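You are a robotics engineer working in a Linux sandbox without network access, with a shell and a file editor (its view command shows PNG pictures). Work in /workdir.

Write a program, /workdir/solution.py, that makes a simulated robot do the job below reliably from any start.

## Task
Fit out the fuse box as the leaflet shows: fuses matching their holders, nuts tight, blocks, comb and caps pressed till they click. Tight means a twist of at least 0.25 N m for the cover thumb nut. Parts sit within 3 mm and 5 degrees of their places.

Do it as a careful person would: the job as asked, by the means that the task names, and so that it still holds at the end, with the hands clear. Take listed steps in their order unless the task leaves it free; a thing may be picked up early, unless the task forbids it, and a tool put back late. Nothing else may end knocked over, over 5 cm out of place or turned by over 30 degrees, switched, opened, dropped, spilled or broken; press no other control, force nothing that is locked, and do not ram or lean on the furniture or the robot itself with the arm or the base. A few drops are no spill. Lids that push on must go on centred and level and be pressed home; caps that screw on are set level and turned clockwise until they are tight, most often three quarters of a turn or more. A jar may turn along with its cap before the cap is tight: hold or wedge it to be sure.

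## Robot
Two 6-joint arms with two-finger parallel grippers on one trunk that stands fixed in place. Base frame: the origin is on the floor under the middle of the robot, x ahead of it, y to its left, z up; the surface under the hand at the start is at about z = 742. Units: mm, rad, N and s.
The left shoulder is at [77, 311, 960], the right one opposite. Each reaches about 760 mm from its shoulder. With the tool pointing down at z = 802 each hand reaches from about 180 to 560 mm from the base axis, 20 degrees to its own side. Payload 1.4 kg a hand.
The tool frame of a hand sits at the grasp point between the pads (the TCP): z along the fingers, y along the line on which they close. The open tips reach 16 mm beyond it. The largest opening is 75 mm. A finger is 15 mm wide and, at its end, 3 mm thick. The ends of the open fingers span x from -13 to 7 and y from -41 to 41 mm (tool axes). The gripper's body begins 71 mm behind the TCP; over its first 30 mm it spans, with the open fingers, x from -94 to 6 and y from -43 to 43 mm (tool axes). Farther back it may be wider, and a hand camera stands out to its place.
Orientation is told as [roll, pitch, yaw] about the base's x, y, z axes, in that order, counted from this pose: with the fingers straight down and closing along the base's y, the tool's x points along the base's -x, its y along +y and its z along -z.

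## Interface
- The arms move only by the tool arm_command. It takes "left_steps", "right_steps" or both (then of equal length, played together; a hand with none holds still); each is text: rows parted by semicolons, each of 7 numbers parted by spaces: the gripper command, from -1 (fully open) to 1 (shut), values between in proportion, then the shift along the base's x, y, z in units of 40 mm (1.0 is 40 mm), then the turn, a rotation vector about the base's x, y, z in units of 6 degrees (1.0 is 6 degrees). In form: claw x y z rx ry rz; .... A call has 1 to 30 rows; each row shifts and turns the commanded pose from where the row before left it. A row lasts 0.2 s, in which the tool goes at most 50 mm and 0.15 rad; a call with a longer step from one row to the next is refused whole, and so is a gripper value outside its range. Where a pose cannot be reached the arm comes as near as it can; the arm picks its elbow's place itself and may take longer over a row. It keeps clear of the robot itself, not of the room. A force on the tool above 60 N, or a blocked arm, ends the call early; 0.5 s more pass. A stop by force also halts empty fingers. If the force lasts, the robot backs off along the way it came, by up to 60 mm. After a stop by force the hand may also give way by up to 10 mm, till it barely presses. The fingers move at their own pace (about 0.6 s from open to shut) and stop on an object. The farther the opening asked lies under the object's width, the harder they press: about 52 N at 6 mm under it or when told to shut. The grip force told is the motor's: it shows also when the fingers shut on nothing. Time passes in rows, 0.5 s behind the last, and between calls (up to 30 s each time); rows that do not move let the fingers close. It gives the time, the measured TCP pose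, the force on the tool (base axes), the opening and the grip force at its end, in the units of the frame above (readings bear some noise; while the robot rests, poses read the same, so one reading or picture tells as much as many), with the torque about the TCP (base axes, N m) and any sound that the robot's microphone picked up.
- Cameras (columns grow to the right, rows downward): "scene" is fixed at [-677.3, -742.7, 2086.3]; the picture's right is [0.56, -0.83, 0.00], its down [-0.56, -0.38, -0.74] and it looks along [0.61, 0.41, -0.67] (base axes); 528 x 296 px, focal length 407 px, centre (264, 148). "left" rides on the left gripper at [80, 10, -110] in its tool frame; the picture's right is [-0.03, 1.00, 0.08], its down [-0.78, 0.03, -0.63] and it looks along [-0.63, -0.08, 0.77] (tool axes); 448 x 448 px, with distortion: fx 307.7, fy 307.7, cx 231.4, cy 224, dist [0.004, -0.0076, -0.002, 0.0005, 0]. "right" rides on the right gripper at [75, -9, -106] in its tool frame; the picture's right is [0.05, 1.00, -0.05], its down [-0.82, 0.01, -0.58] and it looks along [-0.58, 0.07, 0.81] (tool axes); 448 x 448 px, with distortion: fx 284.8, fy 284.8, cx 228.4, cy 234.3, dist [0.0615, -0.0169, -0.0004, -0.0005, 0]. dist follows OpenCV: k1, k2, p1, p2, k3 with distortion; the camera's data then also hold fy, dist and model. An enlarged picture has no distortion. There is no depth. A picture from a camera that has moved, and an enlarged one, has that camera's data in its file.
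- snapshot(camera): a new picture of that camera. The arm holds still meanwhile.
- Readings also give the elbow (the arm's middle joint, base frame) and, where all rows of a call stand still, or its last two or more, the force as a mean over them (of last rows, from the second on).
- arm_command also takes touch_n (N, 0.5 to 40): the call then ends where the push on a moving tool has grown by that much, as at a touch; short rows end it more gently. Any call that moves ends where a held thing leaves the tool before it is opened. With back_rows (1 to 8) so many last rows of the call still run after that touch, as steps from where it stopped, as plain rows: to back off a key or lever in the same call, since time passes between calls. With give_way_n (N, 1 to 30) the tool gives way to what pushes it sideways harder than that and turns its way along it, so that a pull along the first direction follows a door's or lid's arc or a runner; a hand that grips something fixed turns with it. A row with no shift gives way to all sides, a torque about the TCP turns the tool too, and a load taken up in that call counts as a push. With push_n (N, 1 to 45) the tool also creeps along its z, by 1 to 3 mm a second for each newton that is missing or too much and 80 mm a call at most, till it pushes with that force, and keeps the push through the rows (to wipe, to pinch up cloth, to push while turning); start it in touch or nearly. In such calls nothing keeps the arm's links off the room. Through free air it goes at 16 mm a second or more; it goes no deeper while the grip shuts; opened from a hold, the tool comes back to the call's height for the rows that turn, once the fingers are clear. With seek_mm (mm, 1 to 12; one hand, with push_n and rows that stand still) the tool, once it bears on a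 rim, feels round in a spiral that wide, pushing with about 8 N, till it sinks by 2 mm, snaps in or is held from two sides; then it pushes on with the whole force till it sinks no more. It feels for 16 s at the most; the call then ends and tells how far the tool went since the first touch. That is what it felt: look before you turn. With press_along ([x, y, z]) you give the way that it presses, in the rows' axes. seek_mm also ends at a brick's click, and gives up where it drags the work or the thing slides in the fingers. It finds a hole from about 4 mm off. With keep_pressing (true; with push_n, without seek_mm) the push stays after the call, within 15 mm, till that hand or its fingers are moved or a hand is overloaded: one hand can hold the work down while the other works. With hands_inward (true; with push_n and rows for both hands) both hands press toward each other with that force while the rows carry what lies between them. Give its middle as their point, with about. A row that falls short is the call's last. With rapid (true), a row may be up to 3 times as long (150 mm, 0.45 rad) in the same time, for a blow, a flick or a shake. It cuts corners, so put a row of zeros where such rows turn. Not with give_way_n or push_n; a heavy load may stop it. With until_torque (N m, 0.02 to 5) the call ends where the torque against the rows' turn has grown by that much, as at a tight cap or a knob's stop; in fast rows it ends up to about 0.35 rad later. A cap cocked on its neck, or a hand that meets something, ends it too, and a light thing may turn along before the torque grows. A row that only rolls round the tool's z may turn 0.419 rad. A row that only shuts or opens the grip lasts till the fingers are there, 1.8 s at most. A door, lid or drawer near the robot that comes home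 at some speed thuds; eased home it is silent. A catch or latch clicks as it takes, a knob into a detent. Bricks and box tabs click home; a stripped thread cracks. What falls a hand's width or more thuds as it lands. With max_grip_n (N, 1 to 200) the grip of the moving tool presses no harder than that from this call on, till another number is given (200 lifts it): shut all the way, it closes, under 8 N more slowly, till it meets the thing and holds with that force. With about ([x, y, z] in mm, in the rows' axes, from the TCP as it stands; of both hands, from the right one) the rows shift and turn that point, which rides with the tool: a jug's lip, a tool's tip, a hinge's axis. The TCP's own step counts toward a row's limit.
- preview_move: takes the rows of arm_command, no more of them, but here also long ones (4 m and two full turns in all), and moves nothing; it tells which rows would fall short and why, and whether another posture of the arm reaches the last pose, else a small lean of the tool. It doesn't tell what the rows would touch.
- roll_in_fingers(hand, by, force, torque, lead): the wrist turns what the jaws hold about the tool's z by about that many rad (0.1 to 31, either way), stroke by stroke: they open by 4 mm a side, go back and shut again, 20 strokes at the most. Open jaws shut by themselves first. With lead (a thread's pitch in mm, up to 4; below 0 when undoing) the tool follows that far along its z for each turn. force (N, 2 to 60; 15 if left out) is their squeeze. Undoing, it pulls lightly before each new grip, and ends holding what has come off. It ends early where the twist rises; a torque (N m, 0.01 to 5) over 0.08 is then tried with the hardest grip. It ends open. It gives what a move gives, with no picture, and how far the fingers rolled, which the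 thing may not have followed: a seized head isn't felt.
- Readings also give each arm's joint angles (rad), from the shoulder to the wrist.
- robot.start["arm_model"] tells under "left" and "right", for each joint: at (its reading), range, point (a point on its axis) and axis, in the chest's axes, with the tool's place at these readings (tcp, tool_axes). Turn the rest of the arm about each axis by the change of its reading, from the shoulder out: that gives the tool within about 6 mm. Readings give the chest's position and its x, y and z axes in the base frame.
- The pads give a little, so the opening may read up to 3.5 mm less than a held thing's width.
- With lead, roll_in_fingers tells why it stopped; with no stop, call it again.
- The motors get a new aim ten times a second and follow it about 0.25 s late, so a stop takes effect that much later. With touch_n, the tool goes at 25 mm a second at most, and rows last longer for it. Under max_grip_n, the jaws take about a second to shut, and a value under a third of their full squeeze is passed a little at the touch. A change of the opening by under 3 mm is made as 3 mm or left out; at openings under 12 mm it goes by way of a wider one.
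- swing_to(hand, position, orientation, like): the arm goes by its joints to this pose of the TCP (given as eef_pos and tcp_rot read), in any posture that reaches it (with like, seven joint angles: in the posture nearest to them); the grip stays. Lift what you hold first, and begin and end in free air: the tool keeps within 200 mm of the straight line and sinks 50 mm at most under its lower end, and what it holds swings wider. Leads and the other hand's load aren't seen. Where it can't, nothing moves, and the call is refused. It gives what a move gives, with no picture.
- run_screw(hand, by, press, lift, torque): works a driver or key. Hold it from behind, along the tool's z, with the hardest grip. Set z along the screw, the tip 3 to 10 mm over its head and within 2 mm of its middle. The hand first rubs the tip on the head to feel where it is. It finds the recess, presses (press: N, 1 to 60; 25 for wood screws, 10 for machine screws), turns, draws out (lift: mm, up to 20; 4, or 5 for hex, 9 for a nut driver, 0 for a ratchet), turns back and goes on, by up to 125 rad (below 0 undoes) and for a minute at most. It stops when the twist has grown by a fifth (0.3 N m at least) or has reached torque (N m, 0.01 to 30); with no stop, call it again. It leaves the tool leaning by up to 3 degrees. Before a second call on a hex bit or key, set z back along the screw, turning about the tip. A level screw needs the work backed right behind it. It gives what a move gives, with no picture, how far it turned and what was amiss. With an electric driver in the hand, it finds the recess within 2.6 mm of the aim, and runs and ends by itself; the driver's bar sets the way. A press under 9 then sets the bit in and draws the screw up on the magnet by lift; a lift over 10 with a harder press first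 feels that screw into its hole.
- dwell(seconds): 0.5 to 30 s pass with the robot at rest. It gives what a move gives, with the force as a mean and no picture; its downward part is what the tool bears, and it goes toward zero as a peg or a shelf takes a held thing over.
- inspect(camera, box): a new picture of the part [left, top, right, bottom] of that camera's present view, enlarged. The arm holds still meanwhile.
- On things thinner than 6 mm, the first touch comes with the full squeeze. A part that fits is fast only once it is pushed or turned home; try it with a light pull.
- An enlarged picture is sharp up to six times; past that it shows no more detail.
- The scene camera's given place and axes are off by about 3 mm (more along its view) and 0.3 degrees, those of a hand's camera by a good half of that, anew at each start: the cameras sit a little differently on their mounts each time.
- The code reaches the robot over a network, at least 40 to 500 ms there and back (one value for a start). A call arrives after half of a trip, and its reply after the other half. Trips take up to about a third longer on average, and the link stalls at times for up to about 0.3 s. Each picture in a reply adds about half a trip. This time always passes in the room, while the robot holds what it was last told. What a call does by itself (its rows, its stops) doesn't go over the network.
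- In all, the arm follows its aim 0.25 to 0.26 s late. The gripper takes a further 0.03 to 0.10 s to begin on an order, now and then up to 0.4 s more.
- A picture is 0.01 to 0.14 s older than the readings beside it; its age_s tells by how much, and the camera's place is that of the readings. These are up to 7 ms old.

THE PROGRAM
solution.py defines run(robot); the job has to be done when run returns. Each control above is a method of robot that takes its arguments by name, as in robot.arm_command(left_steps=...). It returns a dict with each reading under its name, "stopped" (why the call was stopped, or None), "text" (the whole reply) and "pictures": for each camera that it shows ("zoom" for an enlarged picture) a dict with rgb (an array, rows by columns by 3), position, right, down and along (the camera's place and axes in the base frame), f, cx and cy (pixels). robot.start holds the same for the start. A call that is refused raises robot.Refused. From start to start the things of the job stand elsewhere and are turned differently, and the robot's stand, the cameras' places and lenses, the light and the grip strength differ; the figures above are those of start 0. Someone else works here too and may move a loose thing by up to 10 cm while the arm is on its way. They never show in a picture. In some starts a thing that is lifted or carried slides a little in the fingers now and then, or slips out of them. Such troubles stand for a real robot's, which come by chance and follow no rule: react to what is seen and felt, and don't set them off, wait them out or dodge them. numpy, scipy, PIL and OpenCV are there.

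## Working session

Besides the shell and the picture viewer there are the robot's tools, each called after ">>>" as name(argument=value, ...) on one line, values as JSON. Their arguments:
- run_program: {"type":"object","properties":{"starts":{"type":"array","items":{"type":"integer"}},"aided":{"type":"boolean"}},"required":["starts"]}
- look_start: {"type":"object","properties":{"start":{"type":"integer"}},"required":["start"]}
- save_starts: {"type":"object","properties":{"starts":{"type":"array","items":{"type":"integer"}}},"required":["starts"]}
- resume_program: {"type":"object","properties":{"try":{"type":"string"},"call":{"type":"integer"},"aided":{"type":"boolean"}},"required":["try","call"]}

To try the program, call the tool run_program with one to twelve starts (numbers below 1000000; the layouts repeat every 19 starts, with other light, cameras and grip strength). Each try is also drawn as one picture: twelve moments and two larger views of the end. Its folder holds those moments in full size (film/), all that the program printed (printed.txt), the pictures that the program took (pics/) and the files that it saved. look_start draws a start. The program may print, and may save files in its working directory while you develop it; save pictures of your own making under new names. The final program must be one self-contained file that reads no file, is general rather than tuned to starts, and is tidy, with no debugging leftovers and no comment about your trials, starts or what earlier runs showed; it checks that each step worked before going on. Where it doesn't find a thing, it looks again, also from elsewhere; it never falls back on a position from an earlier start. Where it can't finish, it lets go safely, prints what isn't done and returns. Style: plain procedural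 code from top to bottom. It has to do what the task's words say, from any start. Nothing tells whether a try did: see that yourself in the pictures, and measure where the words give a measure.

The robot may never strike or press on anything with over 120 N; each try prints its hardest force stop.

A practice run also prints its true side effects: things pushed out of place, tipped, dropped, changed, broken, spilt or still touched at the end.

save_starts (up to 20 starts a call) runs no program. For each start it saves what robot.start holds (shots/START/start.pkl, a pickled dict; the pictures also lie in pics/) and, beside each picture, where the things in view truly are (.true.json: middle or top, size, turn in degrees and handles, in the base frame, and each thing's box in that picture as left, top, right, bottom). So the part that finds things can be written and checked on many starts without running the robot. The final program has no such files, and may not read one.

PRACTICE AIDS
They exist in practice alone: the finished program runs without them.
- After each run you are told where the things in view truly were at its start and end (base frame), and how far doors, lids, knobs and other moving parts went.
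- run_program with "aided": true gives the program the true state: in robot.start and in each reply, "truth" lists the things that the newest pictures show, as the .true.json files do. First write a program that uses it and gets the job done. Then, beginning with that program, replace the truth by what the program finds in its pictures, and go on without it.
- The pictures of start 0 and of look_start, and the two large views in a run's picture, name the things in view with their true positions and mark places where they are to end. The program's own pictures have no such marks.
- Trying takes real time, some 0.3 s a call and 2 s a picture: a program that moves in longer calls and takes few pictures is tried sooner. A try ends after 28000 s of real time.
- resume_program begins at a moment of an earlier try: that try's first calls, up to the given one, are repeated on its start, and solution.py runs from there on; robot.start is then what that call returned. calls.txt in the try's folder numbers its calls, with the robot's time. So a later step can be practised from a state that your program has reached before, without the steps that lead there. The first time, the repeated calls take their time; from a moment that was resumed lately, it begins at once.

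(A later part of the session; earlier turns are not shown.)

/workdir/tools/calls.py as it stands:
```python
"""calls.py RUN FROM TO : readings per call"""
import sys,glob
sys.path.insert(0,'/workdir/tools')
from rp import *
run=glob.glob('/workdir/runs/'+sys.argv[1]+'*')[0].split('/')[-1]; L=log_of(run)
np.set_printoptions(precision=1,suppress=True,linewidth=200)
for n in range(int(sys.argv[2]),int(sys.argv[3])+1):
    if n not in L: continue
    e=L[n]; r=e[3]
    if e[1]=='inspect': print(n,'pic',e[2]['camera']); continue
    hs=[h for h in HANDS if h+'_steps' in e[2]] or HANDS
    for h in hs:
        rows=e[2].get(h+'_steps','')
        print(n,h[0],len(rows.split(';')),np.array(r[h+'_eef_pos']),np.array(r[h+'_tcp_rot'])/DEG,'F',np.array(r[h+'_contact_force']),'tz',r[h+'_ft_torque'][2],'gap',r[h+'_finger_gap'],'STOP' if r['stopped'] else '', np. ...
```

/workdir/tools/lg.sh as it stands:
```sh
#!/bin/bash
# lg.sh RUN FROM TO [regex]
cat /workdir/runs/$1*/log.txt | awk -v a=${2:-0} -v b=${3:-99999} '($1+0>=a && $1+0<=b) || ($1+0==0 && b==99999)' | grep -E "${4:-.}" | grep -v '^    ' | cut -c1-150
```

```bash
cd /workdir; tools/lg.sh 051_start407 700 1420 'twists|SEATED|TROUBLE|stroke|DONE|lowered|MISS' | cut -c1-260
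```

```text
732 yhold lowered [-1.5 -0.5 2.5] [-7.6 4.9 -1.2] 
738 yhold DONE T? 
797 comb lowered [-0.6 0.5 7.2] [2.0 -0.9 3.6] 
797 comb MISS T? 
805 comb lowered [-0.4 0.0 7.3] [0.7 -0.7 3.8] 
805 comb MISS T? 
810 comb lowered [-0.5 0.4 0.6] [4.2 -1.6 3.0] 
840 comb lowered [0.0 -0.6 1.6] [-3.9 2.0 0.3] 
874 comb lowered [-0.0 -0.7 0.6] [-0.9 0.5 2.4] 
882 comb DONE T? 
953 cove lowered [0.1 0.2 1.6] [3.4 4.8 0.8] 
958 cove SEATED? .93 [0.0 0.5 0.4] [-0.6 0.1 0.3] 
958 cove DONE T? 
1004 nut lowered [-0.9 1.2 11.8] [-2.6 -2.9 3.5] 
1004 nut MISS T? 
1014 nut lowered [-1.3 0.3 11.8] [-1.7 -1.5 3.8] 
1014 nut MISS T? 
1026 nut lowered [0.2 -1.0 4.8] [-0.1 -0.5 4.5] 
1031 nut SEATED? .79 [0.1 0.8 0.2] [-0.5 -0.2 6.1] 
1031 nut stroke left 232.5 .00 
1045 nut twists .65 [0.0 0.0 1.0] T? 
1054 nut twists 1.3 [7.0 -2.0 3.0] T? 
1064 nut twists 1.9 [5.0 5.0 4.0] T? 
1072 nut twists 2.6 [5.0 -1.0 -1.0] T? 
1081 nut twists 3.2 [3.0 4.0 2.0] T? 
1089 nut twists 3.9 [5.0 5.0 6.0] T? 
1098 nut twists 4.5 [1.0 0.0 2.0] T? 
1114 nut twists 5.2 [2.0 7.0 5.0 2.0 4.0 6.0 3.0 4.0 0.0 3.0 -1.0] T? 
1131 nut twists 5.8 [1.0 0.0 0.0 0.0 4.0 4.0 3.0 3.0 0.0 4.0 5.0] T? 
1148 nut twists 6.5 [-1.0 8.0 6.0 4.0 2.0 1.0 10.0 2.0 3.0 7.0 0.0] T? 
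1164 nut twists 7.1 [12.0 -5.0 2.0 0.0 3.0 2.0 5.0 6.0 1.0 0.0 5.0] T? 
1178 nut twists 7.5 [0.0 3.0 4.0 2.0 8.0 16.0 27.0] T? 
1188 nut twists 7.6 [-2.0 23.0 37 42 48] T? 
1193 nut SEATED? .44 [-0.2 1.0 0.7] [-0.5 -0.8 -3.2] 
1193 nut DONE T? 
1227 nut lowered [-0.5 -0.4 5.9] [1.1 1.3 6.0] 
1232 nut SEATED? .60 [-0.5 0.6 -0.7] [0.3 0.4 6.1] 
1232 nut stroke right 240.0 .00 
1241 nut twists .67 [4.0 10.0 25.0] T? 
1271 nut twists 1.2 [1.0 5.0 2.0 4.0 5.0 3.0 -2.0 2.0 0.0 2.0 2.0 2.0 7.0 5.0 6.0 9.0 14.0 17.0 21.0 26.0 25.0 31 32 32 44] T? 
1276 nut SEATED? .63 [0.0 1.1 1.0] [-0.6 0.1 5.6] 
1279 nut SEATED? .84 [-1.2 1.5 -0.6] [-0.7 -0.6 5.6] 
1282 nut SEATED? .79 [-0.8 0.1 0.1] [0.9 -0.4 5.6] 
1282  TROUBLE the nut is not down on the cover @ fit_part deliver mount secure 
1291 nut stroke right 240.0 .00 
1301 nut twists 1.9 [7.0 1.0 35] T? 
1327 nut twists 2.3 [-3.0 1.0 0.0 -3.0 2.0 -3.0 0.0 4.0 3.0 5.0 2.0 9.0 10.0 3.0 11.0 23.0 29.0 31 42 53] T? 
1332 nut SEATED? .62 [0.6 0.5 0.8] [-0.6 0.4 4.0] 
1335 nut SEATED? .85 [1.7 -0.2 -0.4] [-0.1 0.6 5.0] 
1338 nut SEATED? .71 [0.4 0.8 0.3] [-0.9 0.3 4.8] 
1338  TROUBLE the nut is not down on the cover @ fit_part secure 
1347 nut stroke right 240.0 .00 
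1356 nut twists 2.9 [8.0 3.0 3.0] T? 
1365 nut twists 3.6 [15.0 15.0 5.0] T? 
1376 nut twists 4.3 [5.0 4.0 3.0] T? 
1383 nut twists 4.7 [5.0 20.0] T? 
1396 nut twists 4.9 [0.0 11.0 17.0 15.0 22.0 21.0 30.0 29.0 48] T? 
1401 nut SEATED? .50 [-0.1 0.8 0.4] [-0.6 -0.2 2.4] 
1401 nut DONE T? 
```

```bash
cd /workdir; cat src/l_job.py
```

```text
# ---------------------------------------------------------------------------
# The job
# ---------------------------------------------------------------------------
WORK_X = 450


def steps_of(world):
    """The parts in the leaflet's order, each with its seat."""
    def parts(kind):
        return sorted((t for t in world.things if t.kind == kind), key=lambda t: (*world.box.colour, None).index(t.colour))

    slots = (1, 2, 3, 4)
    places = {"isolator": (0,), "holder": slots, "comb": (0,), "cover": (0,), "nut": (-1, 1), "fuse": slots, "cap": slots}
    return [(thing, seat_of(world, thing, place)) for kind in places for thing, place in zip(parts(kind), places[kind])]


def loose_parts(world):
    """The parts that lie about, the nearest first."""
    return sorted((t for t, _ in steps_of(world) if t.seat is None and t.T is not None), key=lambda t: t.T[0, 3])


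def find_lost(world):
    for lost in (t for t in world.things if t.T is None):
        search(world, lost.last_seen)


def next_leg(world, thing, seat):
    """The next leg to the seat if there is a way to it, or else to a handy place: by a sure grip or by a slanted one."""
    if seat is not None and (thing.kind not in BLOCKS or thing.ends_known or thing.T[2, 2] > 0.5):
        leg = leg_to_seat(world, thing, seat)
        if leg.cost < np.inf:
            return leg
    leg = leg_aside(world, thing, grips_of(thing.kind, thing.size))
    return leg if leg.cost < np.inf else leg_aside(world, thing, slanted_grips(thing))


def draw_nearer(world, thing):
    """Slide a part to where it can be gripped, or as far as a straight move goes that way."""
    maps, outline = surroundings(world, thing), apply(thing.T, outline_points(thing))
    moves = np.array(list(itertools.product(range(-200, 1, 20), range(-200, 201, 20), [0])))
    room = headroom(maps[EASY], outline + 3 * EZ + np.linspace(moves / 12, moves, 12)[:, :, None])
    moves, straight = moves[room[-1] > 0], (room.min(0) > 0)[room[-1] > 0]
    flat = Record(**{**vars(thing), "T": laid_flat(world, thing, thing.T)})
    to_go = 30 * np.min([grip_costs(world, thing, shift([0 * EX, *moves]) @ flat.T, grips, maps)[1:].min((1, 2), initial=30)
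                         for grips in (grips_of(thing.kind, thing.size), slanted_grips(flat))], 0)
    apart = length(moves[:, None] - moves)
    for _ in range(30):
        to_go = np.where(apart < 30, to_go + apart, np.inf).min(1, initial=np.inf)
    costs = np.where(straight & moves.any(1), to_go + 0.5 * length(moves), np.inf)
    for off_centre, move in itertools.product((0, 0.7, -0.7), moves[np.argsort(costs)[:min(20, np.isfinite(costs).sum())]]):
        across = np.cross(unit(move), EZ)
        depth, breadth = ((centre_of(thing) - outline) @ np.transpose([unit(move), across])).max(0)
        middle = np.append(centre_of(thing)[:2], world.table_z + 4) + off_centre * breadth * across
        points = middle - np.outer(spaced(-depth if off_centre else 4, depth + 14, 4), unit(move))
        arm, start = drag_start(world, thing, move, points, 0)
        if arm:
            log(thing, 'DRAG', move, arm.hand, start[:3, 2], apply(start, 14 * EZ) - centre_of(thing))
            moved = drag(world, arm, start, move + 6 * unit(move), 0, 2 * (np.ptp(outline[:, 2]) < 30), 20)
            thing.T, thing.last_seen = None, centre_of(thing) + moved
            return
    raise Trouble(f"no hand reaches the {name_of(thing)}")


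def free_up(world, thing):
    """Take away a part that is in the hand's way, or else slide the thing itself."""
    others = {t.number: t for t in loose_parts(world) if t is not thing}
    leg = next_leg(Record(**{**vars(world), "things": [t for t in world.things if t.number not in others]}), thing, None)
    q = joints_for(leg.arm, leg.start @ leg.grip)[0]
    for other in others.values() if leg.cost < np.inf else ():
        if clearance(leg.arm, q, leg.width + 7, height_maps(0, [(solids_of(other), other.T)])) < 0:
            if next_leg(world, other, None).cost < np.inf:
                return deliver(world, other, None)
    draw_nearer(world, thing)


def deliver(world, thing, seat):
    """Bring a part to its seat or, without one, to a handy place."""
    for _ in range(15):
        checkpoint(world)  # dev
        find_lost(world)
        thing.last_seen = centre_of(thing)
        leg = next_leg(world, thing, seat)
        log(thing, 'LEG', leg.arm.hand, leg.cost, 'table' if leg.end is not None else 'hand' if leg.taken else 'seat', math.acos(min(1, -(leg.start @ leg.grip)[2, 2])) / DEG, leg.width, thing.last_seen[:2])
        if leg.cost == np.inf:
            free_up(world, thing)
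        elif not pick_up(world, thing, leg):
            continue
        elif length(difference(leg.grip, leg.arm.grasp)[:2]) > 12 * DEG:
            put_aside(world, leg.arm)
        elif leg.end is None:
            if leg.taken:
                hand_over(world, leg.arm, leg.taken)
            return mount(world, other_arm(world, leg.arm) if leg.taken else leg.arm, leg.seat)
        else:
            put_down(world, leg.arm, leg.end)
        if seat is None and leg.cost < np.inf:
            return search(world, thing.last_seen)
    raise Trouble(f"the {name_of(thing)} could not be brought to its seat")


def slide_box(world, goal, tolerance):
    """Draw the box nearer by its front wall, or push it back with shut fingers, till it stands level with the goal."""
    box = world.box
    for tries_left in range(8, -1, -1):
        way = apply(inverse(box.T), goal)[1]
        if abs(way) < tolerance:
            return
        opening, near, far, height = (FULL_OPENING, -51, -33, 28) if way < 0 else (0, -70, -78, 30)
        points = apply(box.T, box.size * spaced((0, near, height), (0, far, height), 4))
        move = (way + 4 * np.sign(way)) * box.T[:3, 1]
        arm, start = drag_start(world, box, move, points, opening)
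        log(box, 'SLIDE', way, opening, arm and (arm.hand, start[:3, 2], start[:3, 0]))
        if arm is None or not tries_left:
            break
        note_box(world, shift(drag(world, arm, start, move, opening, 0, 30)) @ box.T)
        find_box(world)
    print(f"The box could not be slid the last {abs(way):.0f} mm.")


def make_room(world, home):
    """Draw the box to where the hands reach all its seats, and fetch the parts that it will bar once it is built up."""
    if any(t.seat is not None for t in world.things): return  # dev
    pull = max(home[0, 3] - WORK_X, 0) / home[0, 1]
    half = world.size * np.array([125, 90]) + 12
    world.reserved = [([cuboid(half[0], (-half[1] - pull, half[1]), (0, 100), "black")], home)]
    lane = height_maps(0, world.reserved)[TIGHT]
    find_lost(world)
    for thing in loose_parts(world):
        in_front = apply(inverse(home), centre_of(thing))[1] < 0
        if pull > 15 and in_front and headroom(lane, apply(thing.T, outline_points(thing))) < 0:
            deliver(world, thing, None)
    slide_box(world, apply(home, -pull * EY), 15)
    built = [(solids_of(thing), world.box.T @ seat) for thing, seat in steps_of(world)]
    for thing in loose_parts(world):
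        if pick_costs(world, thing, grips_of(thing.kind, thing.size), built)[1].min() > 4:
            deliver(world, thing, None)


def fit_part(world, thing, seat):
    """Fit a part; if an earlier try left it at its seat, see first whether that will do."""
    centre = centre_of(thing, world.box.T @ seat)
    if length(thing.last_seen - centre) < 50:
        arm = nearest_arm(world, centre)
        look_from(world, arm, [centre], (-0.6, 0.5 * SIDE[arm.hand], 1), 220, thing)
        if secure(world, arm, thing, seat):
            return
    deliver(world, thing, seat)


def clear_hand(world, arm):
    """Bring a hand up and back from wherever it was stopped, and put down what it still holds."""
    take_in(world, world.robot.dwell(seconds=1))
    if arm.held and arm.gap < 2.5:
        arm.held.T, arm.held = None, None
    if clearance(arm, arm.q, arm.gap, surroundings(world, arm.held), HAND_BALL, load=load_of(arm)) < 5:
        for _ in range(2):
            play(world, arm, [arm.q], 0.3)
        if not arm.held or arm.held.fast:
            let_go(world, arm, 6)
        withdraw(world, arm, 30)
    if arm.held:
        put_aside(world, arm)
    park(world, arm)


def clear_hands(world):
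    """The higher hand goes first. Both get a second turn, as one may have been in the other's way."""
    for arm in 2 * sorted(world.arms, key=lambda arm: (bool(arm.held), -tool_pose(arm)[2, 3])):
        with suppress(Trouble, world.robot.Refused):
            clear_hand(world, arm)
    world.seating = None


def persist(world, step, *arguments):
    """Try a step till it works; after trouble the hands come clear and look at the box anew."""
    for attempt in itertools.count():
        try:
            if attempt:
                clear_hands(world)
                if any(arm.held for arm in world.arms):
                    raise Trouble("a hand is not free")
                find_box(world)
            return step(world, *arguments)
        except (Trouble, ValueError, world.robot.Refused) as trouble:
            if attempt == 9:
                raise
            log_trouble(trouble)
            print("Trying again:", trouble)


def do_job(world):
    home = world.box.T
    home = world.home = getattr(world, "home", home)  # dev
    persist(world, make_room, home)
    for thing, seat in steps_of(world):
        if thing.seat is not None: continue  # dev
        persist(world, fit_part, thing, seat)
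        print("Fitted:", name_of(thing))
    checkpoint(world)  # dev
    persist(world, slide_box, home[:3, 3], 30)


def run(robot):
    world = new_world(robot)
    try:
        try:
            survey(world, 0)
        except Trouble as trouble:
            log_trouble(trouble)
            print("Looking again:", trouble)
            survey(world, 1)
        checkpoint(world)  # dev
        do_job(world)
        print("The fuse box is fitted out.")
    except (Trouble, ValueError, robot.Refused) as trouble:
        log_trouble(trouble)
        print("Stopped:", trouble)
        print("Not fitted:", ", ".join(name_of(t) for t in world.things if t.kind in STRAIGHT and t.seat is None) or "nothing")
    clear_hands(world)
```

```bash
cd /workdir; tools/lg.sh 051_start407 1195 1410 '.' | cut -c1-220 | grep -v ' step ' | head -90; ls runs/051_start407 | grep -v '^f[0-9]' | head -50
```

```text
1196 nut examine .57 [428 -234 726] [-0.5 1.3 -0.1] .44 flat #136
1202 nut closed 22.5 23.2 [-0.1 0.1 -0.1 0.2 -0.2 -0.3] 
1204 nut in hand .74 [-0.6 0.9 0.0 -0.4 -0.2 -1.1] #137
1208 nut measure .69 [0.7 -1.0 -1.7 -0.7] .57 [0.5 0.3 -0.0 0.3 0.0 -0.5] #138
1214 nut measure .67 .77 [0.1 1.3 0.8 -0.3] [-0.8 4.2 1.8 -1.6] .67 [-0.5 1.5 -0.0 -1.4 -0.1 1.8] #139
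1214 nut off [-0.9 1.4 0.2 2.1 -0.4 22.9] (1, 1.5) T? 
1221 nut measure .61 .77 [0.5 -3.0 -1.5 -0.8] [-0.0 0.1 -1.0 -1.8] .74 [-0.3 -0.2 -0.0 0.6 -0.0 -0.8] #140
1221 nut off [-0.1 -0.2 0.3 0.6 0.1 17.2] (3, 0.4) T? 
1221 nut peck [0.0 0.0 0.0] (0, 0.5) T? 
1227 nut lowered [-0.5 -0.4 5.9] [1.1 1.3 6.0] 
1232 nut measure .60 [0.7 -4.2 -1.9 -0.4] .60 [-0.4 0.1 0.0 3.6 -2.2 2.3] #141
1232 nut SEATED? .60 [-0.5 0.6 -0.7] [0.3 0.4 6.1] 
1232 nut stroke right 240.0 .00 
1235 nut measure .78 [0.1 0.4 -0.7 -0.0] .52 [-0.1 0.2 -0.0 1.4 1.6 2.5] #142
1241 nut twists .67 [4.0 10.0 25.0] T? 
1271 nut twists 1.2 [1.0 5.0 2.0 4.0 5.0 3.0 -2.0 2.0 0.0 2.0 2.0 2.0 7.0 5.0 6.0 9.0 14.0 17.0 21.0 26.0 25.0 31 32 32 44] T? 
1276 nut measure .79 [-1.0 1.0 4.9 -0.5] .63 [-0.3 1.1 -0.0 -4.2 -1.5 4.0] #143
1276 nut SEATED? .63 [0.0 1.1 1.0] [-0.6 0.1 5.6] 
1279 nut measure .70 [0.6 -1.1 -3.7 0.1] .84 [-1.0 1.3 0.0 0.4 -1.4 3.4] #144
1279 nut SEATED? .84 [-1.2 1.5 -0.6] [-0.7 -0.6 5.6] 
1282 nut measure .74 [-0.1 1.7 0.9 1.0] .79 [-0.8 -0.3 -0.0 0.2 -2.3 4.5] #145
1282 nut SEATED? .79 [-0.8 0.1 0.1] [0.9 -0.4 5.6] 
1282  TROUBLE the nut is not down on the cover @ fit_part deliver mount secure 
1289 box found .66 [0.0 -1.3 -2.1 -0.3] #146
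1291 nut stroke right 240.0 .00 
1294 nut measure .79 [0.4 -0.6 -1.2 -0.8] .53 [-0.0 -0.3 0.0 -0.8 -1.8 1.8] #147
1301 nut twists 1.9 [7.0 1.0 35] T? 
1327 nut twists 2.3 [-3.0 1.0 0.0 -3.0 2.0 -3.0 0.0 4.0 3.0 5.0 2.0 9.0 10.0 3.0 11.0 23.0 29.0 31 42 53] T? 
1332 nut measure .67 [-0.8 0.7 4.0 1.0] .62 [0.7 0.9 -0.0 0.2 3.8 3.3] #148
1332 nut SEATED? .62 [0.6 0.5 0.8] [-0.6 0.4 4.0] 
1335 nut measure .70 [0.4 -1.0 -2.7 0.3] .85 [1.3 -0.0 0.0 -1.1 0.5 3.5] #149
1335 nut SEATED? .85 [1.7 -0.2 -0.4] [-0.1 0.6 5.0] 
1338 nut measure .64 [-0.3 2.2 1.0 1.0] .71 [0.4 0.8 0.0 -1.3 1.2 3.4] #150
1338 nut SEATED? .71 [0.4 0.8 0.3] [-0.9 0.3 4.8] 
1338  TROUBLE the nut is not down on the cover @ fit_part secure 
1345 box found .66 [0.3 -1.8 -1.6 -0.2] #151
1347 nut stroke right 240.0 .00 
1350 nut measure .78 [0.3 -0.6 -1.7 -0.3] .52 [-0.1 0.0 0.0 -0.8 -2.4 1.4] #152
1356 nut twists 2.9 [8.0 3.0 3.0] T? 
1365 nut twists 3.6 [15.0 15.0 5.0] T? 
1376 nut twists 4.3 [5.0 4.0 3.0] T? 
1383 nut twists 4.7 [5.0 20.0] T? 
1396 nut twists 4.9 [0.0 11.0 17.0 15.0 22.0 21.0 30.0 29.0 48] T? 
1401 nut measure .71 [-0.4 -0.8 1.7 -0.5] .50 [-0.4 1.2 0.0 -1.5 1.1 0.3] #153
1401 nut SEATED? .50 [-0.1 0.8 0.4] [-0.6 -0.2 2.4] 
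1401 nut DONE T? 
1401 bfuse LEG left .16 seat .00 9.4 [482 194] 
1405 bfuse examine .73 [482 194 737] [0.4 -0.3 0.4] .30 flat #154
1410 bfuse closed 8.5 9.4 [-0.2 0.2 0.1 0.9 1.1 1.9] 
calls.txt
ck1193.pkl
ck1401.pkl
ck1445.pkl
ck1504.pkl
ck1529.pkl
ck1568.pkl
ck1633.pkl
ck1684.pkl
ck1734.pkl
ck1775.pkl
ck1818.pkl
ck195.pkl
ck199.pkl
ck218.pkl
ck242.pkl
ck260.pkl
ck319.pkl
ck348.pkl
ck374.pkl
ck397.pkl
ck447.pkl
ck470.pkl
ck491.pkl
ck538.pkl
ck577.pkl
ck603.pkl
ck626.pkl
ck671.pkl
ck693.pkl
ck738.pkl
ck882.pkl
ck907.pkl
ck958.pkl
film
film.png
log.pkl
log.txt
pics
printed.txt
solution.py
```

```bash
cd /workdir; python3 tools/calls.py 051_start407 1233 1275 | cut -c1-250
```

```text
1233 r 6 [437.9 -49.2 883.6] [ -5.    2.6 148.7] F [1.4 1.7 0. ] tz -0.02 gap 39.5  
1234 pic right
1235 pic right
1236 r 3 [437.7 -49.6 855.9] [ -1.6   0.8 149.2] F [-4.2 -3.5  0.5] tz 0.03 gap 39.5  
1237 r 2 [436.8 -48.7 836.3] [ -1.7   1.  149.4] F [0.4 0.1 1.3] tz 0.01 gap 39.5  
1238 r 2 [436.8 -49.3 834.2] [ -1.5   0.9 149.3] F [0.  0.1 0.5] tz 0.04 gap 22.5  
1239 r 13 [437.8 -47.8 830.5] [-1.1 -1.4 75. ] F [-2.  -1.8  7.9] tz 0.04 gap 22.5  
1240 r 13 [439.8 -51.1 829.4] [ 0.6 -2.  -6.4] F [ 1.9 -1.5  7.8] tz 0.1 gap 22.5  
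1241 r 12 [437.5 -53.1 830.2] [  1.6  -0.1 -81.2] F [ 0.  -1.1  9.1] tz 0.25 gap 22.5  
1242 r 4 [437.8 -51.9 832.4] [  1.8   0.2 -81.9] F [-2.1 -2.  -2.1] tz 0.26 gap 22.5  
1243 r 2 [436.5 -51.1 832.6] [  1.6   0.2 -82.6] F [ 1.3 -0.9 -1. ] tz 0.03 gap 34.6  
1244 r 30 [436.4 -48.8 834.1] [ -1.6   0.4 134.2] F [ 2.5  2.3 -0.3] tz -0.02 gap 34.4  
1245 r 2 [436.8 -49.3 834.5] [ -1.    0.9 149.2] F [ 4.2  2.7 -0.4] tz -0.01 gap 34.6  
1246 r 2 [437.2 -49.7 834.4] [ -1.    0.9 149.4] F [ 1.4  1.4 -0.7] tz -0.02 gap 22.5  
1247 r 4 [434.4 -48.7 830.7] [ -0.8   0.3 149.5] F [ 1.5 -0.2 14.6] tz 0.01 gap 22.5  
1248 r 3 [434.5 -48.2 830.6] [ -1.2   0.1 142.5] F [-1.   0.9 15.7] tz 0.05 gap 22.5  
1249 r 3 [434.8 -48.1 830.4] [ -1.2  -0.1 135. ] F [-1.6 -1.5 14.5] tz 0.02 gap 22.5  
1250 r 3 [435.4 -48.1 830.2] [ -1.3  -0.4 127.4] F [-2.   0.  13.9] tz 0.04 gap 22.5  
1251 r 3 [435.5 -47.5 829.8] [ -1.5  -0.5 120.3] F [-1.  -1.5 14.4] tz 0.05 gap 22.5  
1252 r 3 [435.9 -47.4 829.6] [ -1.5  -0.7 112.2] F [-1.5 -1.6 14.4] tz 0.03 gap 22.5  
1253 r 3 [436.3 -47.3 829.7] [ -1.5  -0.9 105.1] F [-1.4 -2.1 14.3] tz -0.02 gap 22.5  
1254 r 3 [436.8 -47.6 829.5] [-1.3 -0.9 97.5] F [-1.7 -1.2 14.3] tz 0.02 gap 22.5  
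1255 r 3 [437.3 -47.8 829.4] [-1.3 -1.1 90. ] F [-0.8  0.  14.5] tz 0.0 gap 22.5  
1256 r 3 [437.3 -47.6 829.3] [-1.4 -1.3 82.9] F [-1.  -0.8 15.8] tz 0.02 gap 22.5  
1257 r 3 [437.7 -47.8 829.1] [-1.3 -1.4 75.5] F [-1.1 -1.8 14.6] tz 0.02 gap 22.5  
1258 r 3 [438.1 -48.4 828.8] [-1.1 -1.5 67.7] F [-1.5 -1.3 14.5] tz 0.02 gap 22.5  
1259 r 3 [438.2 -48.3 828.7] [-1.  -1.6 60.1] F [-1.1 -1.4 15.4] tz 0.07 gap 22.5  
1260 r 3 [438.5 -48.7 828.4] [-0.8 -1.7 52.7] F [-2.3 -1.5 14.9] tz 0.05 gap 22.5  
1261 r 3 [438.9 -49.  828.4] [-0.7 -1.6 45.3] F [-2.2 -2.2 14.4] tz 0.06 gap 22.5  
1262 r 3 [439.3 -49.5 828.3] [-0.6 -1.8 37.9] F [-0.1  0.  14.9] tz 0.09 gap 22.5  
1263 r 3 [439.9 -50.  828.2] [-0.5 -1.9 30.8] F [ 0.2 -0.5 14.2] tz 0.14 gap 22.5  
1264 r 3 [440.2 -50.8 828. ] [-0.4 -1.9 24.1] F [-1.4 -2.2 14.2] tz 0.17 gap 22.5  
1265 r 3 [440.2 -50.8 828. ] [-0.2 -2.  16.9] F [ 2.7 -0.2 15.8] tz 0.21 gap 22.5  
1266 r 3 [440.2 -51.4 827.8] [ 0.1 -2.1  9.3] F [ 1.4 -0.1 16.9] tz 0.26 gap 22.5  
1267 r 3 [440.  -51.6 827.7] [ 0.3 -2.2  1.5] F [ 1.4 -0.4 15.4] tz 0.25 gap 22.5  
1268 r 3 [440.2 -52.  827.8] [ 0.5 -2.1 -5.6] F [ 0.8 -1.1 15.9] tz 0.31 gap 22.5  
1269 r 3 [439.8 -51.8 827.8] [  0.7  -2.1 -12.9] F [ 4.3  1.7 16.4] tz 0.32 gap 22.5  
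1270 r 3 [439.8 -52.3 827.8] [  0.9  -2.1 -20.4] F [ 3.2 -0.4 17.6] tz 0.32 gap 22.5  
1271 r 3 [439.9 -53.  827.9] [  1.   -1.8 -27.2] F [ 2.9  0.1 16.2] tz 0.44 gap 22.5  
1272 r 5 [439.1 -52.6 831.8] [  1.4  -1.6 -28.8] F [-0.2 -1.  -0.3] tz 0.25 gap 22.5  
1273 r 2 [437.9 -51.8 832.9] [  1.2  -1.1 -30.3] F [-1.1 -0.4 -0.9] tz 0.02 gap 34.4  
1274 r 3 [438.2 -51.5 873.8] [  4.7  -2.6 -30.5] F [ 5.5  2.7 -0.6] tz -0.04 gap 34.4  
1275 pic right
```

```bash
cd /workdir; python3 tools/fm.py 330 051_407:142,143,144,145,148,153; cat src/b_shapes.py | sed -n 1,153p
```

```text
# ---------------------------------------------------------------------------
# Shapes: each kind of thing is a list of convex solids, in mm at size 1
# ---------------------------------------------------------------------------
PAINT = {
    "white": (225, 225, 220), "grey": (95, 100, 110), "black": (35, 35, 38), "steel": (170, 170, 175),
    "blue": (35, 75, 180), "red": (195, 35, 40), "green": (45, 140, 60), "yellow": (235, 195, 45),
    "orange": (215, 85, 35), "copper": (215, 130, 75), "board": (185, 135, 100), "pine": (240, 205, 160),
    "table": (100, 85, 75), "paper": (220, 220, 220), "gloss": (75, 78, 85),
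}


def solid(corners, paint, trust=1.0):
    """A convex solid: its planes, and its edges with the two planes that meet in each."""
    corners = np.asarray(corners, float)
    hull = ConvexHull(corners)
    first, plane_of = np.unique(hull.equations.round(4) + 0.0, axis=0, return_index=True, return_inverse=True)[1:]
    planes, edges = hull.equations[first], []
    for i, neighbours in enumerate(hull.neighbors):
        for j in neighbours:
            if plane_of[i] < plane_of[j]:
                ends = corners[np.intersect1d(hull.simplices[i], hull.simplices[j])]
                edges.append([ends[0], ends[1], planes[plane_of[i], :3], planes[plane_of[j], :3]])
    middle = (corners.min(0) + corners.max(0)) / 2
    return Record(corners=corners, planes=planes, edges=np.array(edges), paint=paint, trust=trust,
                  middle=middle, radius=np.linalg.norm(corners - middle, axis=1).max())


def cuboid(x, y, z, paint, trust=1.0, bevel=0.0):
    """A box. A range given as one number runs from its negative to it."""
    spans = np.array([(-v, v) if np.isscalar(v) else sorted(v) for v in (x, y, z)], float)
    insets = [bevel * (1 - axis) for axis in np.eye(3)] if bevel else [np.zeros(3)]
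    corners = [c for inset in insets for c in itertools.product(*(spans + np.outer(inset, (1, -1))))]
    return solid(corners, paint, trust)


def turned(x, y, profile, paint, trust=1.0, sides=15):
    """A solid of revolution about z through (x, y), from its (radius, height) pairs."""
    angles = np.arange(sides) * 2 * math.pi / sides
    swell = 1 + (math.pi / sides) ** 2 / 4
    return solid([(x + swell * r * math.cos(a), y + swell * r * math.sin(a), z) for r, z in profile for a in angles],
                 paint, trust)


def rod(x, y, radius, z, paint, trust=1.0, sides=11):
    return turned(x, y, [(radius, z[0]), (radius, z[1])], paint, trust, sides)


def mark(x, y, z, paint, trust=1.0):
    return cuboid(x, y, (z - 0.1, z + 0.05), paint, trust)


COLOURS = ("blue", "red", "green", "yellow")
BLOCKS, ROUND, LARGE = ("isolator", "holder"), ("fuse", "cap", "nut"), ("box", "cover", "rack")
CLICKING = ("isolator", "holder", "comb", "cap")
SHOULDER_Z, NOSE_Z, NOSE_Y, TERMINAL_Y = 29.8, 54.0, 22.0, 37.0
FLOOR_Z, RAIL_Z, RIM_Z, STUD_X, STUD_Z = 22.8, 30.0, 44.4, 85.0, 89.3
COVER_Z = 30.75
SLOT_EDGES = np.array([-62.5, -26.1, -4.0, 18.1, 40.2, 62.3])
COMB_PINS = (-48.0, -19.2, 2.9, 24.9, 47.0)


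def block_shape(half, paint, top):
    return [cuboid(half, 45, (5.8, SHOULDER_Z), "white"), cuboid(half, NOSE_Y, (SHOULDER_Z, top), paint),
            cuboid(half, (18.2, 45), (0, 5.8), "white", 0.3, 1.1), cuboid(half, (-18.2, -45), (0, 5.8), "white", 0.3, 1.1)]


def box_shape(strips):
    solids = [cuboid(125, 90, (0, 19.6), "board", 0.2, 1.5), cuboid(102, 62, (19.6, FLOOR_Z), "white", 0.5),
              cuboid(68, 17.4, (FLOOR_Z, RAIL_Z), "grey")]
    solids += [mark((x - 6, x + 6), 2.5, RAIL_Z, "black") for x in range(-50, 51, 20)]
    for s in (-1, 1):
        solids += [cuboid((99 * s, 102 * s), 62, (FLOOR_Z, RIM_Z), "white"),
                   cuboid(99, (59 * s, 62 * s), (FLOOR_Z, RIM_Z), "white"),
                   cuboid((62.6 * s, 68.7 * s), 17.1, (29, 41.8), "grey", 0.5, 1),
                   rod(STUD_X * s, 0, 6, (FLOOR_Z, 72), "white", 0.5), rod(STUD_X * s, 0, 2.4, (72, STUD_Z), "steel", 0.5)]
        solids += [mark((a + 0.8, b - 0.8), (47.7 * s, 56.4 * s), FLOOR_Z, paint)
                   for a, b, paint in zip(SLOT_EDGES, SLOT_EDGES[1:], strips)]
    return solids


def cover_shape():
    plate = (COVER_Z - 3, COVER_Z)
    solids = [cuboid(36.8, (-53.3, -38.4), (COVER_Z - 1, 45.4), "grey", 0.5, 1), mark(35, (-51.9, -39.7), 45.4, "white", 0.5)]
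    for s in (-1, 1):
        solids += [cuboid(102, (22.9 * s, 62 * s), plate, "white"), cuboid((62.85 * s, 102 * s), 22.9, plate, "white"),
                   cuboid((99 * s, 102 * s), 62, (0, plate[0]), "white", 0.5),
                   cuboid(99, (59 * s, 62 * s), (0, plate[0]), "white", 0.5),
                   mark((STUD_X * s - 3.25, STUD_X * s + 3.25), 3.25, COVER_Z, "black")]
    return solids


@functools.lru_cache(None)
def shape(kind, colour=None, size=1.0):
    """The solids of a kind of thing, with the origin in the middle of its underside."""
    if kind == "leaflet":
        return [solid([(x, y, z) for x, z in ((0, 0), (126, 270), (170, 0)) for y in (-215, 215)], "paper")]
    if size != 1:
        return [solid(s.corners * size, s.paint, s.trust) for s in shape(kind, colour)]
    if kind == "box":
        return box_shape(("grey",) + colour if colour else ())
    if kind == "cover":
        return cover_shape()
    if kind == "rack":
        return [cuboid(100, 45, (0, 20), "pine")]
    if kind == "isolator":
        return block_shape(17.8, "grey", 53.5) + [cuboid(13, 4.2, (52.5, 63), "black", 0.1, 1)]
    if kind == "holder":
        return block_shape(10.8, colour, NOSE_Z) + [rod(0, 0, 5.65, (NOSE_Z - 0.1, NOSE_Z + 0.05), "black")]
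    if kind == "comb":
        return ([cuboid(54.5, 5, (8.6, 14.5), "orange"), cuboid(12, 4.8, (13.5, 26), "orange", 1, 1)]
                + [turned(x, 0, [(1.2, 0), (2, 3), (2, 8.6)], "copper", 0.5, 7) for x in COMB_PINS])
    if kind == "fuse":
        return [rod(0, 0, 5, (0, 9), "table", 0), rod(0, 0, 4.8, (9, 29), colour, 1, 15),
                rod(0, 0, 5, (29, 37.2), "table", 0, 15), turned(0, 0, [(5, 37.2), (4.2, 38)], "steel")]
    if kind == "cap":
        return [turned(0, 0, [(9.4, 0), (9.4, 17.6), (8, 20), (1, 21)], "black")]
    return [turned(0, 0, [(11.7, 3.6), (12.1, 4), (12.1, 13.6), (11.7, 14)], "black", 0.7),
            rod(0, 0, 11.6, (6, 14.05), "gloss", 0.7, 15), rod(0, 0, 6.9, (0, 3.6), "black", 0.3),
            rod(0, 0, 2.8, (-0.05, 14.1), "black", 2)]


def corners_of(solids):
    return np.concatenate([s.corners for s in solids])


def middle_of(solids):
    corners = corners_of(solids)
    return (corners.min(0) + corners.max(0)) / 2


def set_on_level(solids, T):
    """The pose T, shifted to touch a level top at height 0 with its middle over the origin."""
    return shift((*-apply(T, middle_of(solids))[:2], -apply(T, corners_of(solids))[:, 2].min())) @ T


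def resting_poses(kind, solids):
    """The ways a thing can lie on a level top; upright comes first."""
    turns = {"holder": [(EY, 90), (EY, 180), (EX, 90)], "isolator": [(EY, 90), (EX, 90)], "fuse": [(EY, 90)],
             "cap": [(EY, 90), (EY, 180)], "nut": [(EY, 90), (EY, 180)], "comb": [(EX, 90), (EX, -90)]}.get(kind, [])
    return [set_on_level(solids, spin(axis, angle * DEG)) for axis, angle in [(EZ, 0)] * (kind != "comb") + turns]


@functools.lru_cache(None)
def gripper_shape(gap):
    """What the gripper hides from its own camera, with a margin."""
    solids = [cuboid((-94, 8), 65, (-100, -60), "black", 0)]
    for s in (-1, 1):
        cuts = [[(x, s * (gap / 2 + y), z) for x in (back, 9) for y in (-2, thick)]
                for z, back, thick in ((19, -8, 5), (-12, -37, 11), (-45, -80, 25), (-70, -92, 25))]
        solids += [solid(cuts[0] + cuts[1], "black", 0), solid(cuts[1] + cuts[2] + cuts[3], "black", 0)]
    return solids
```

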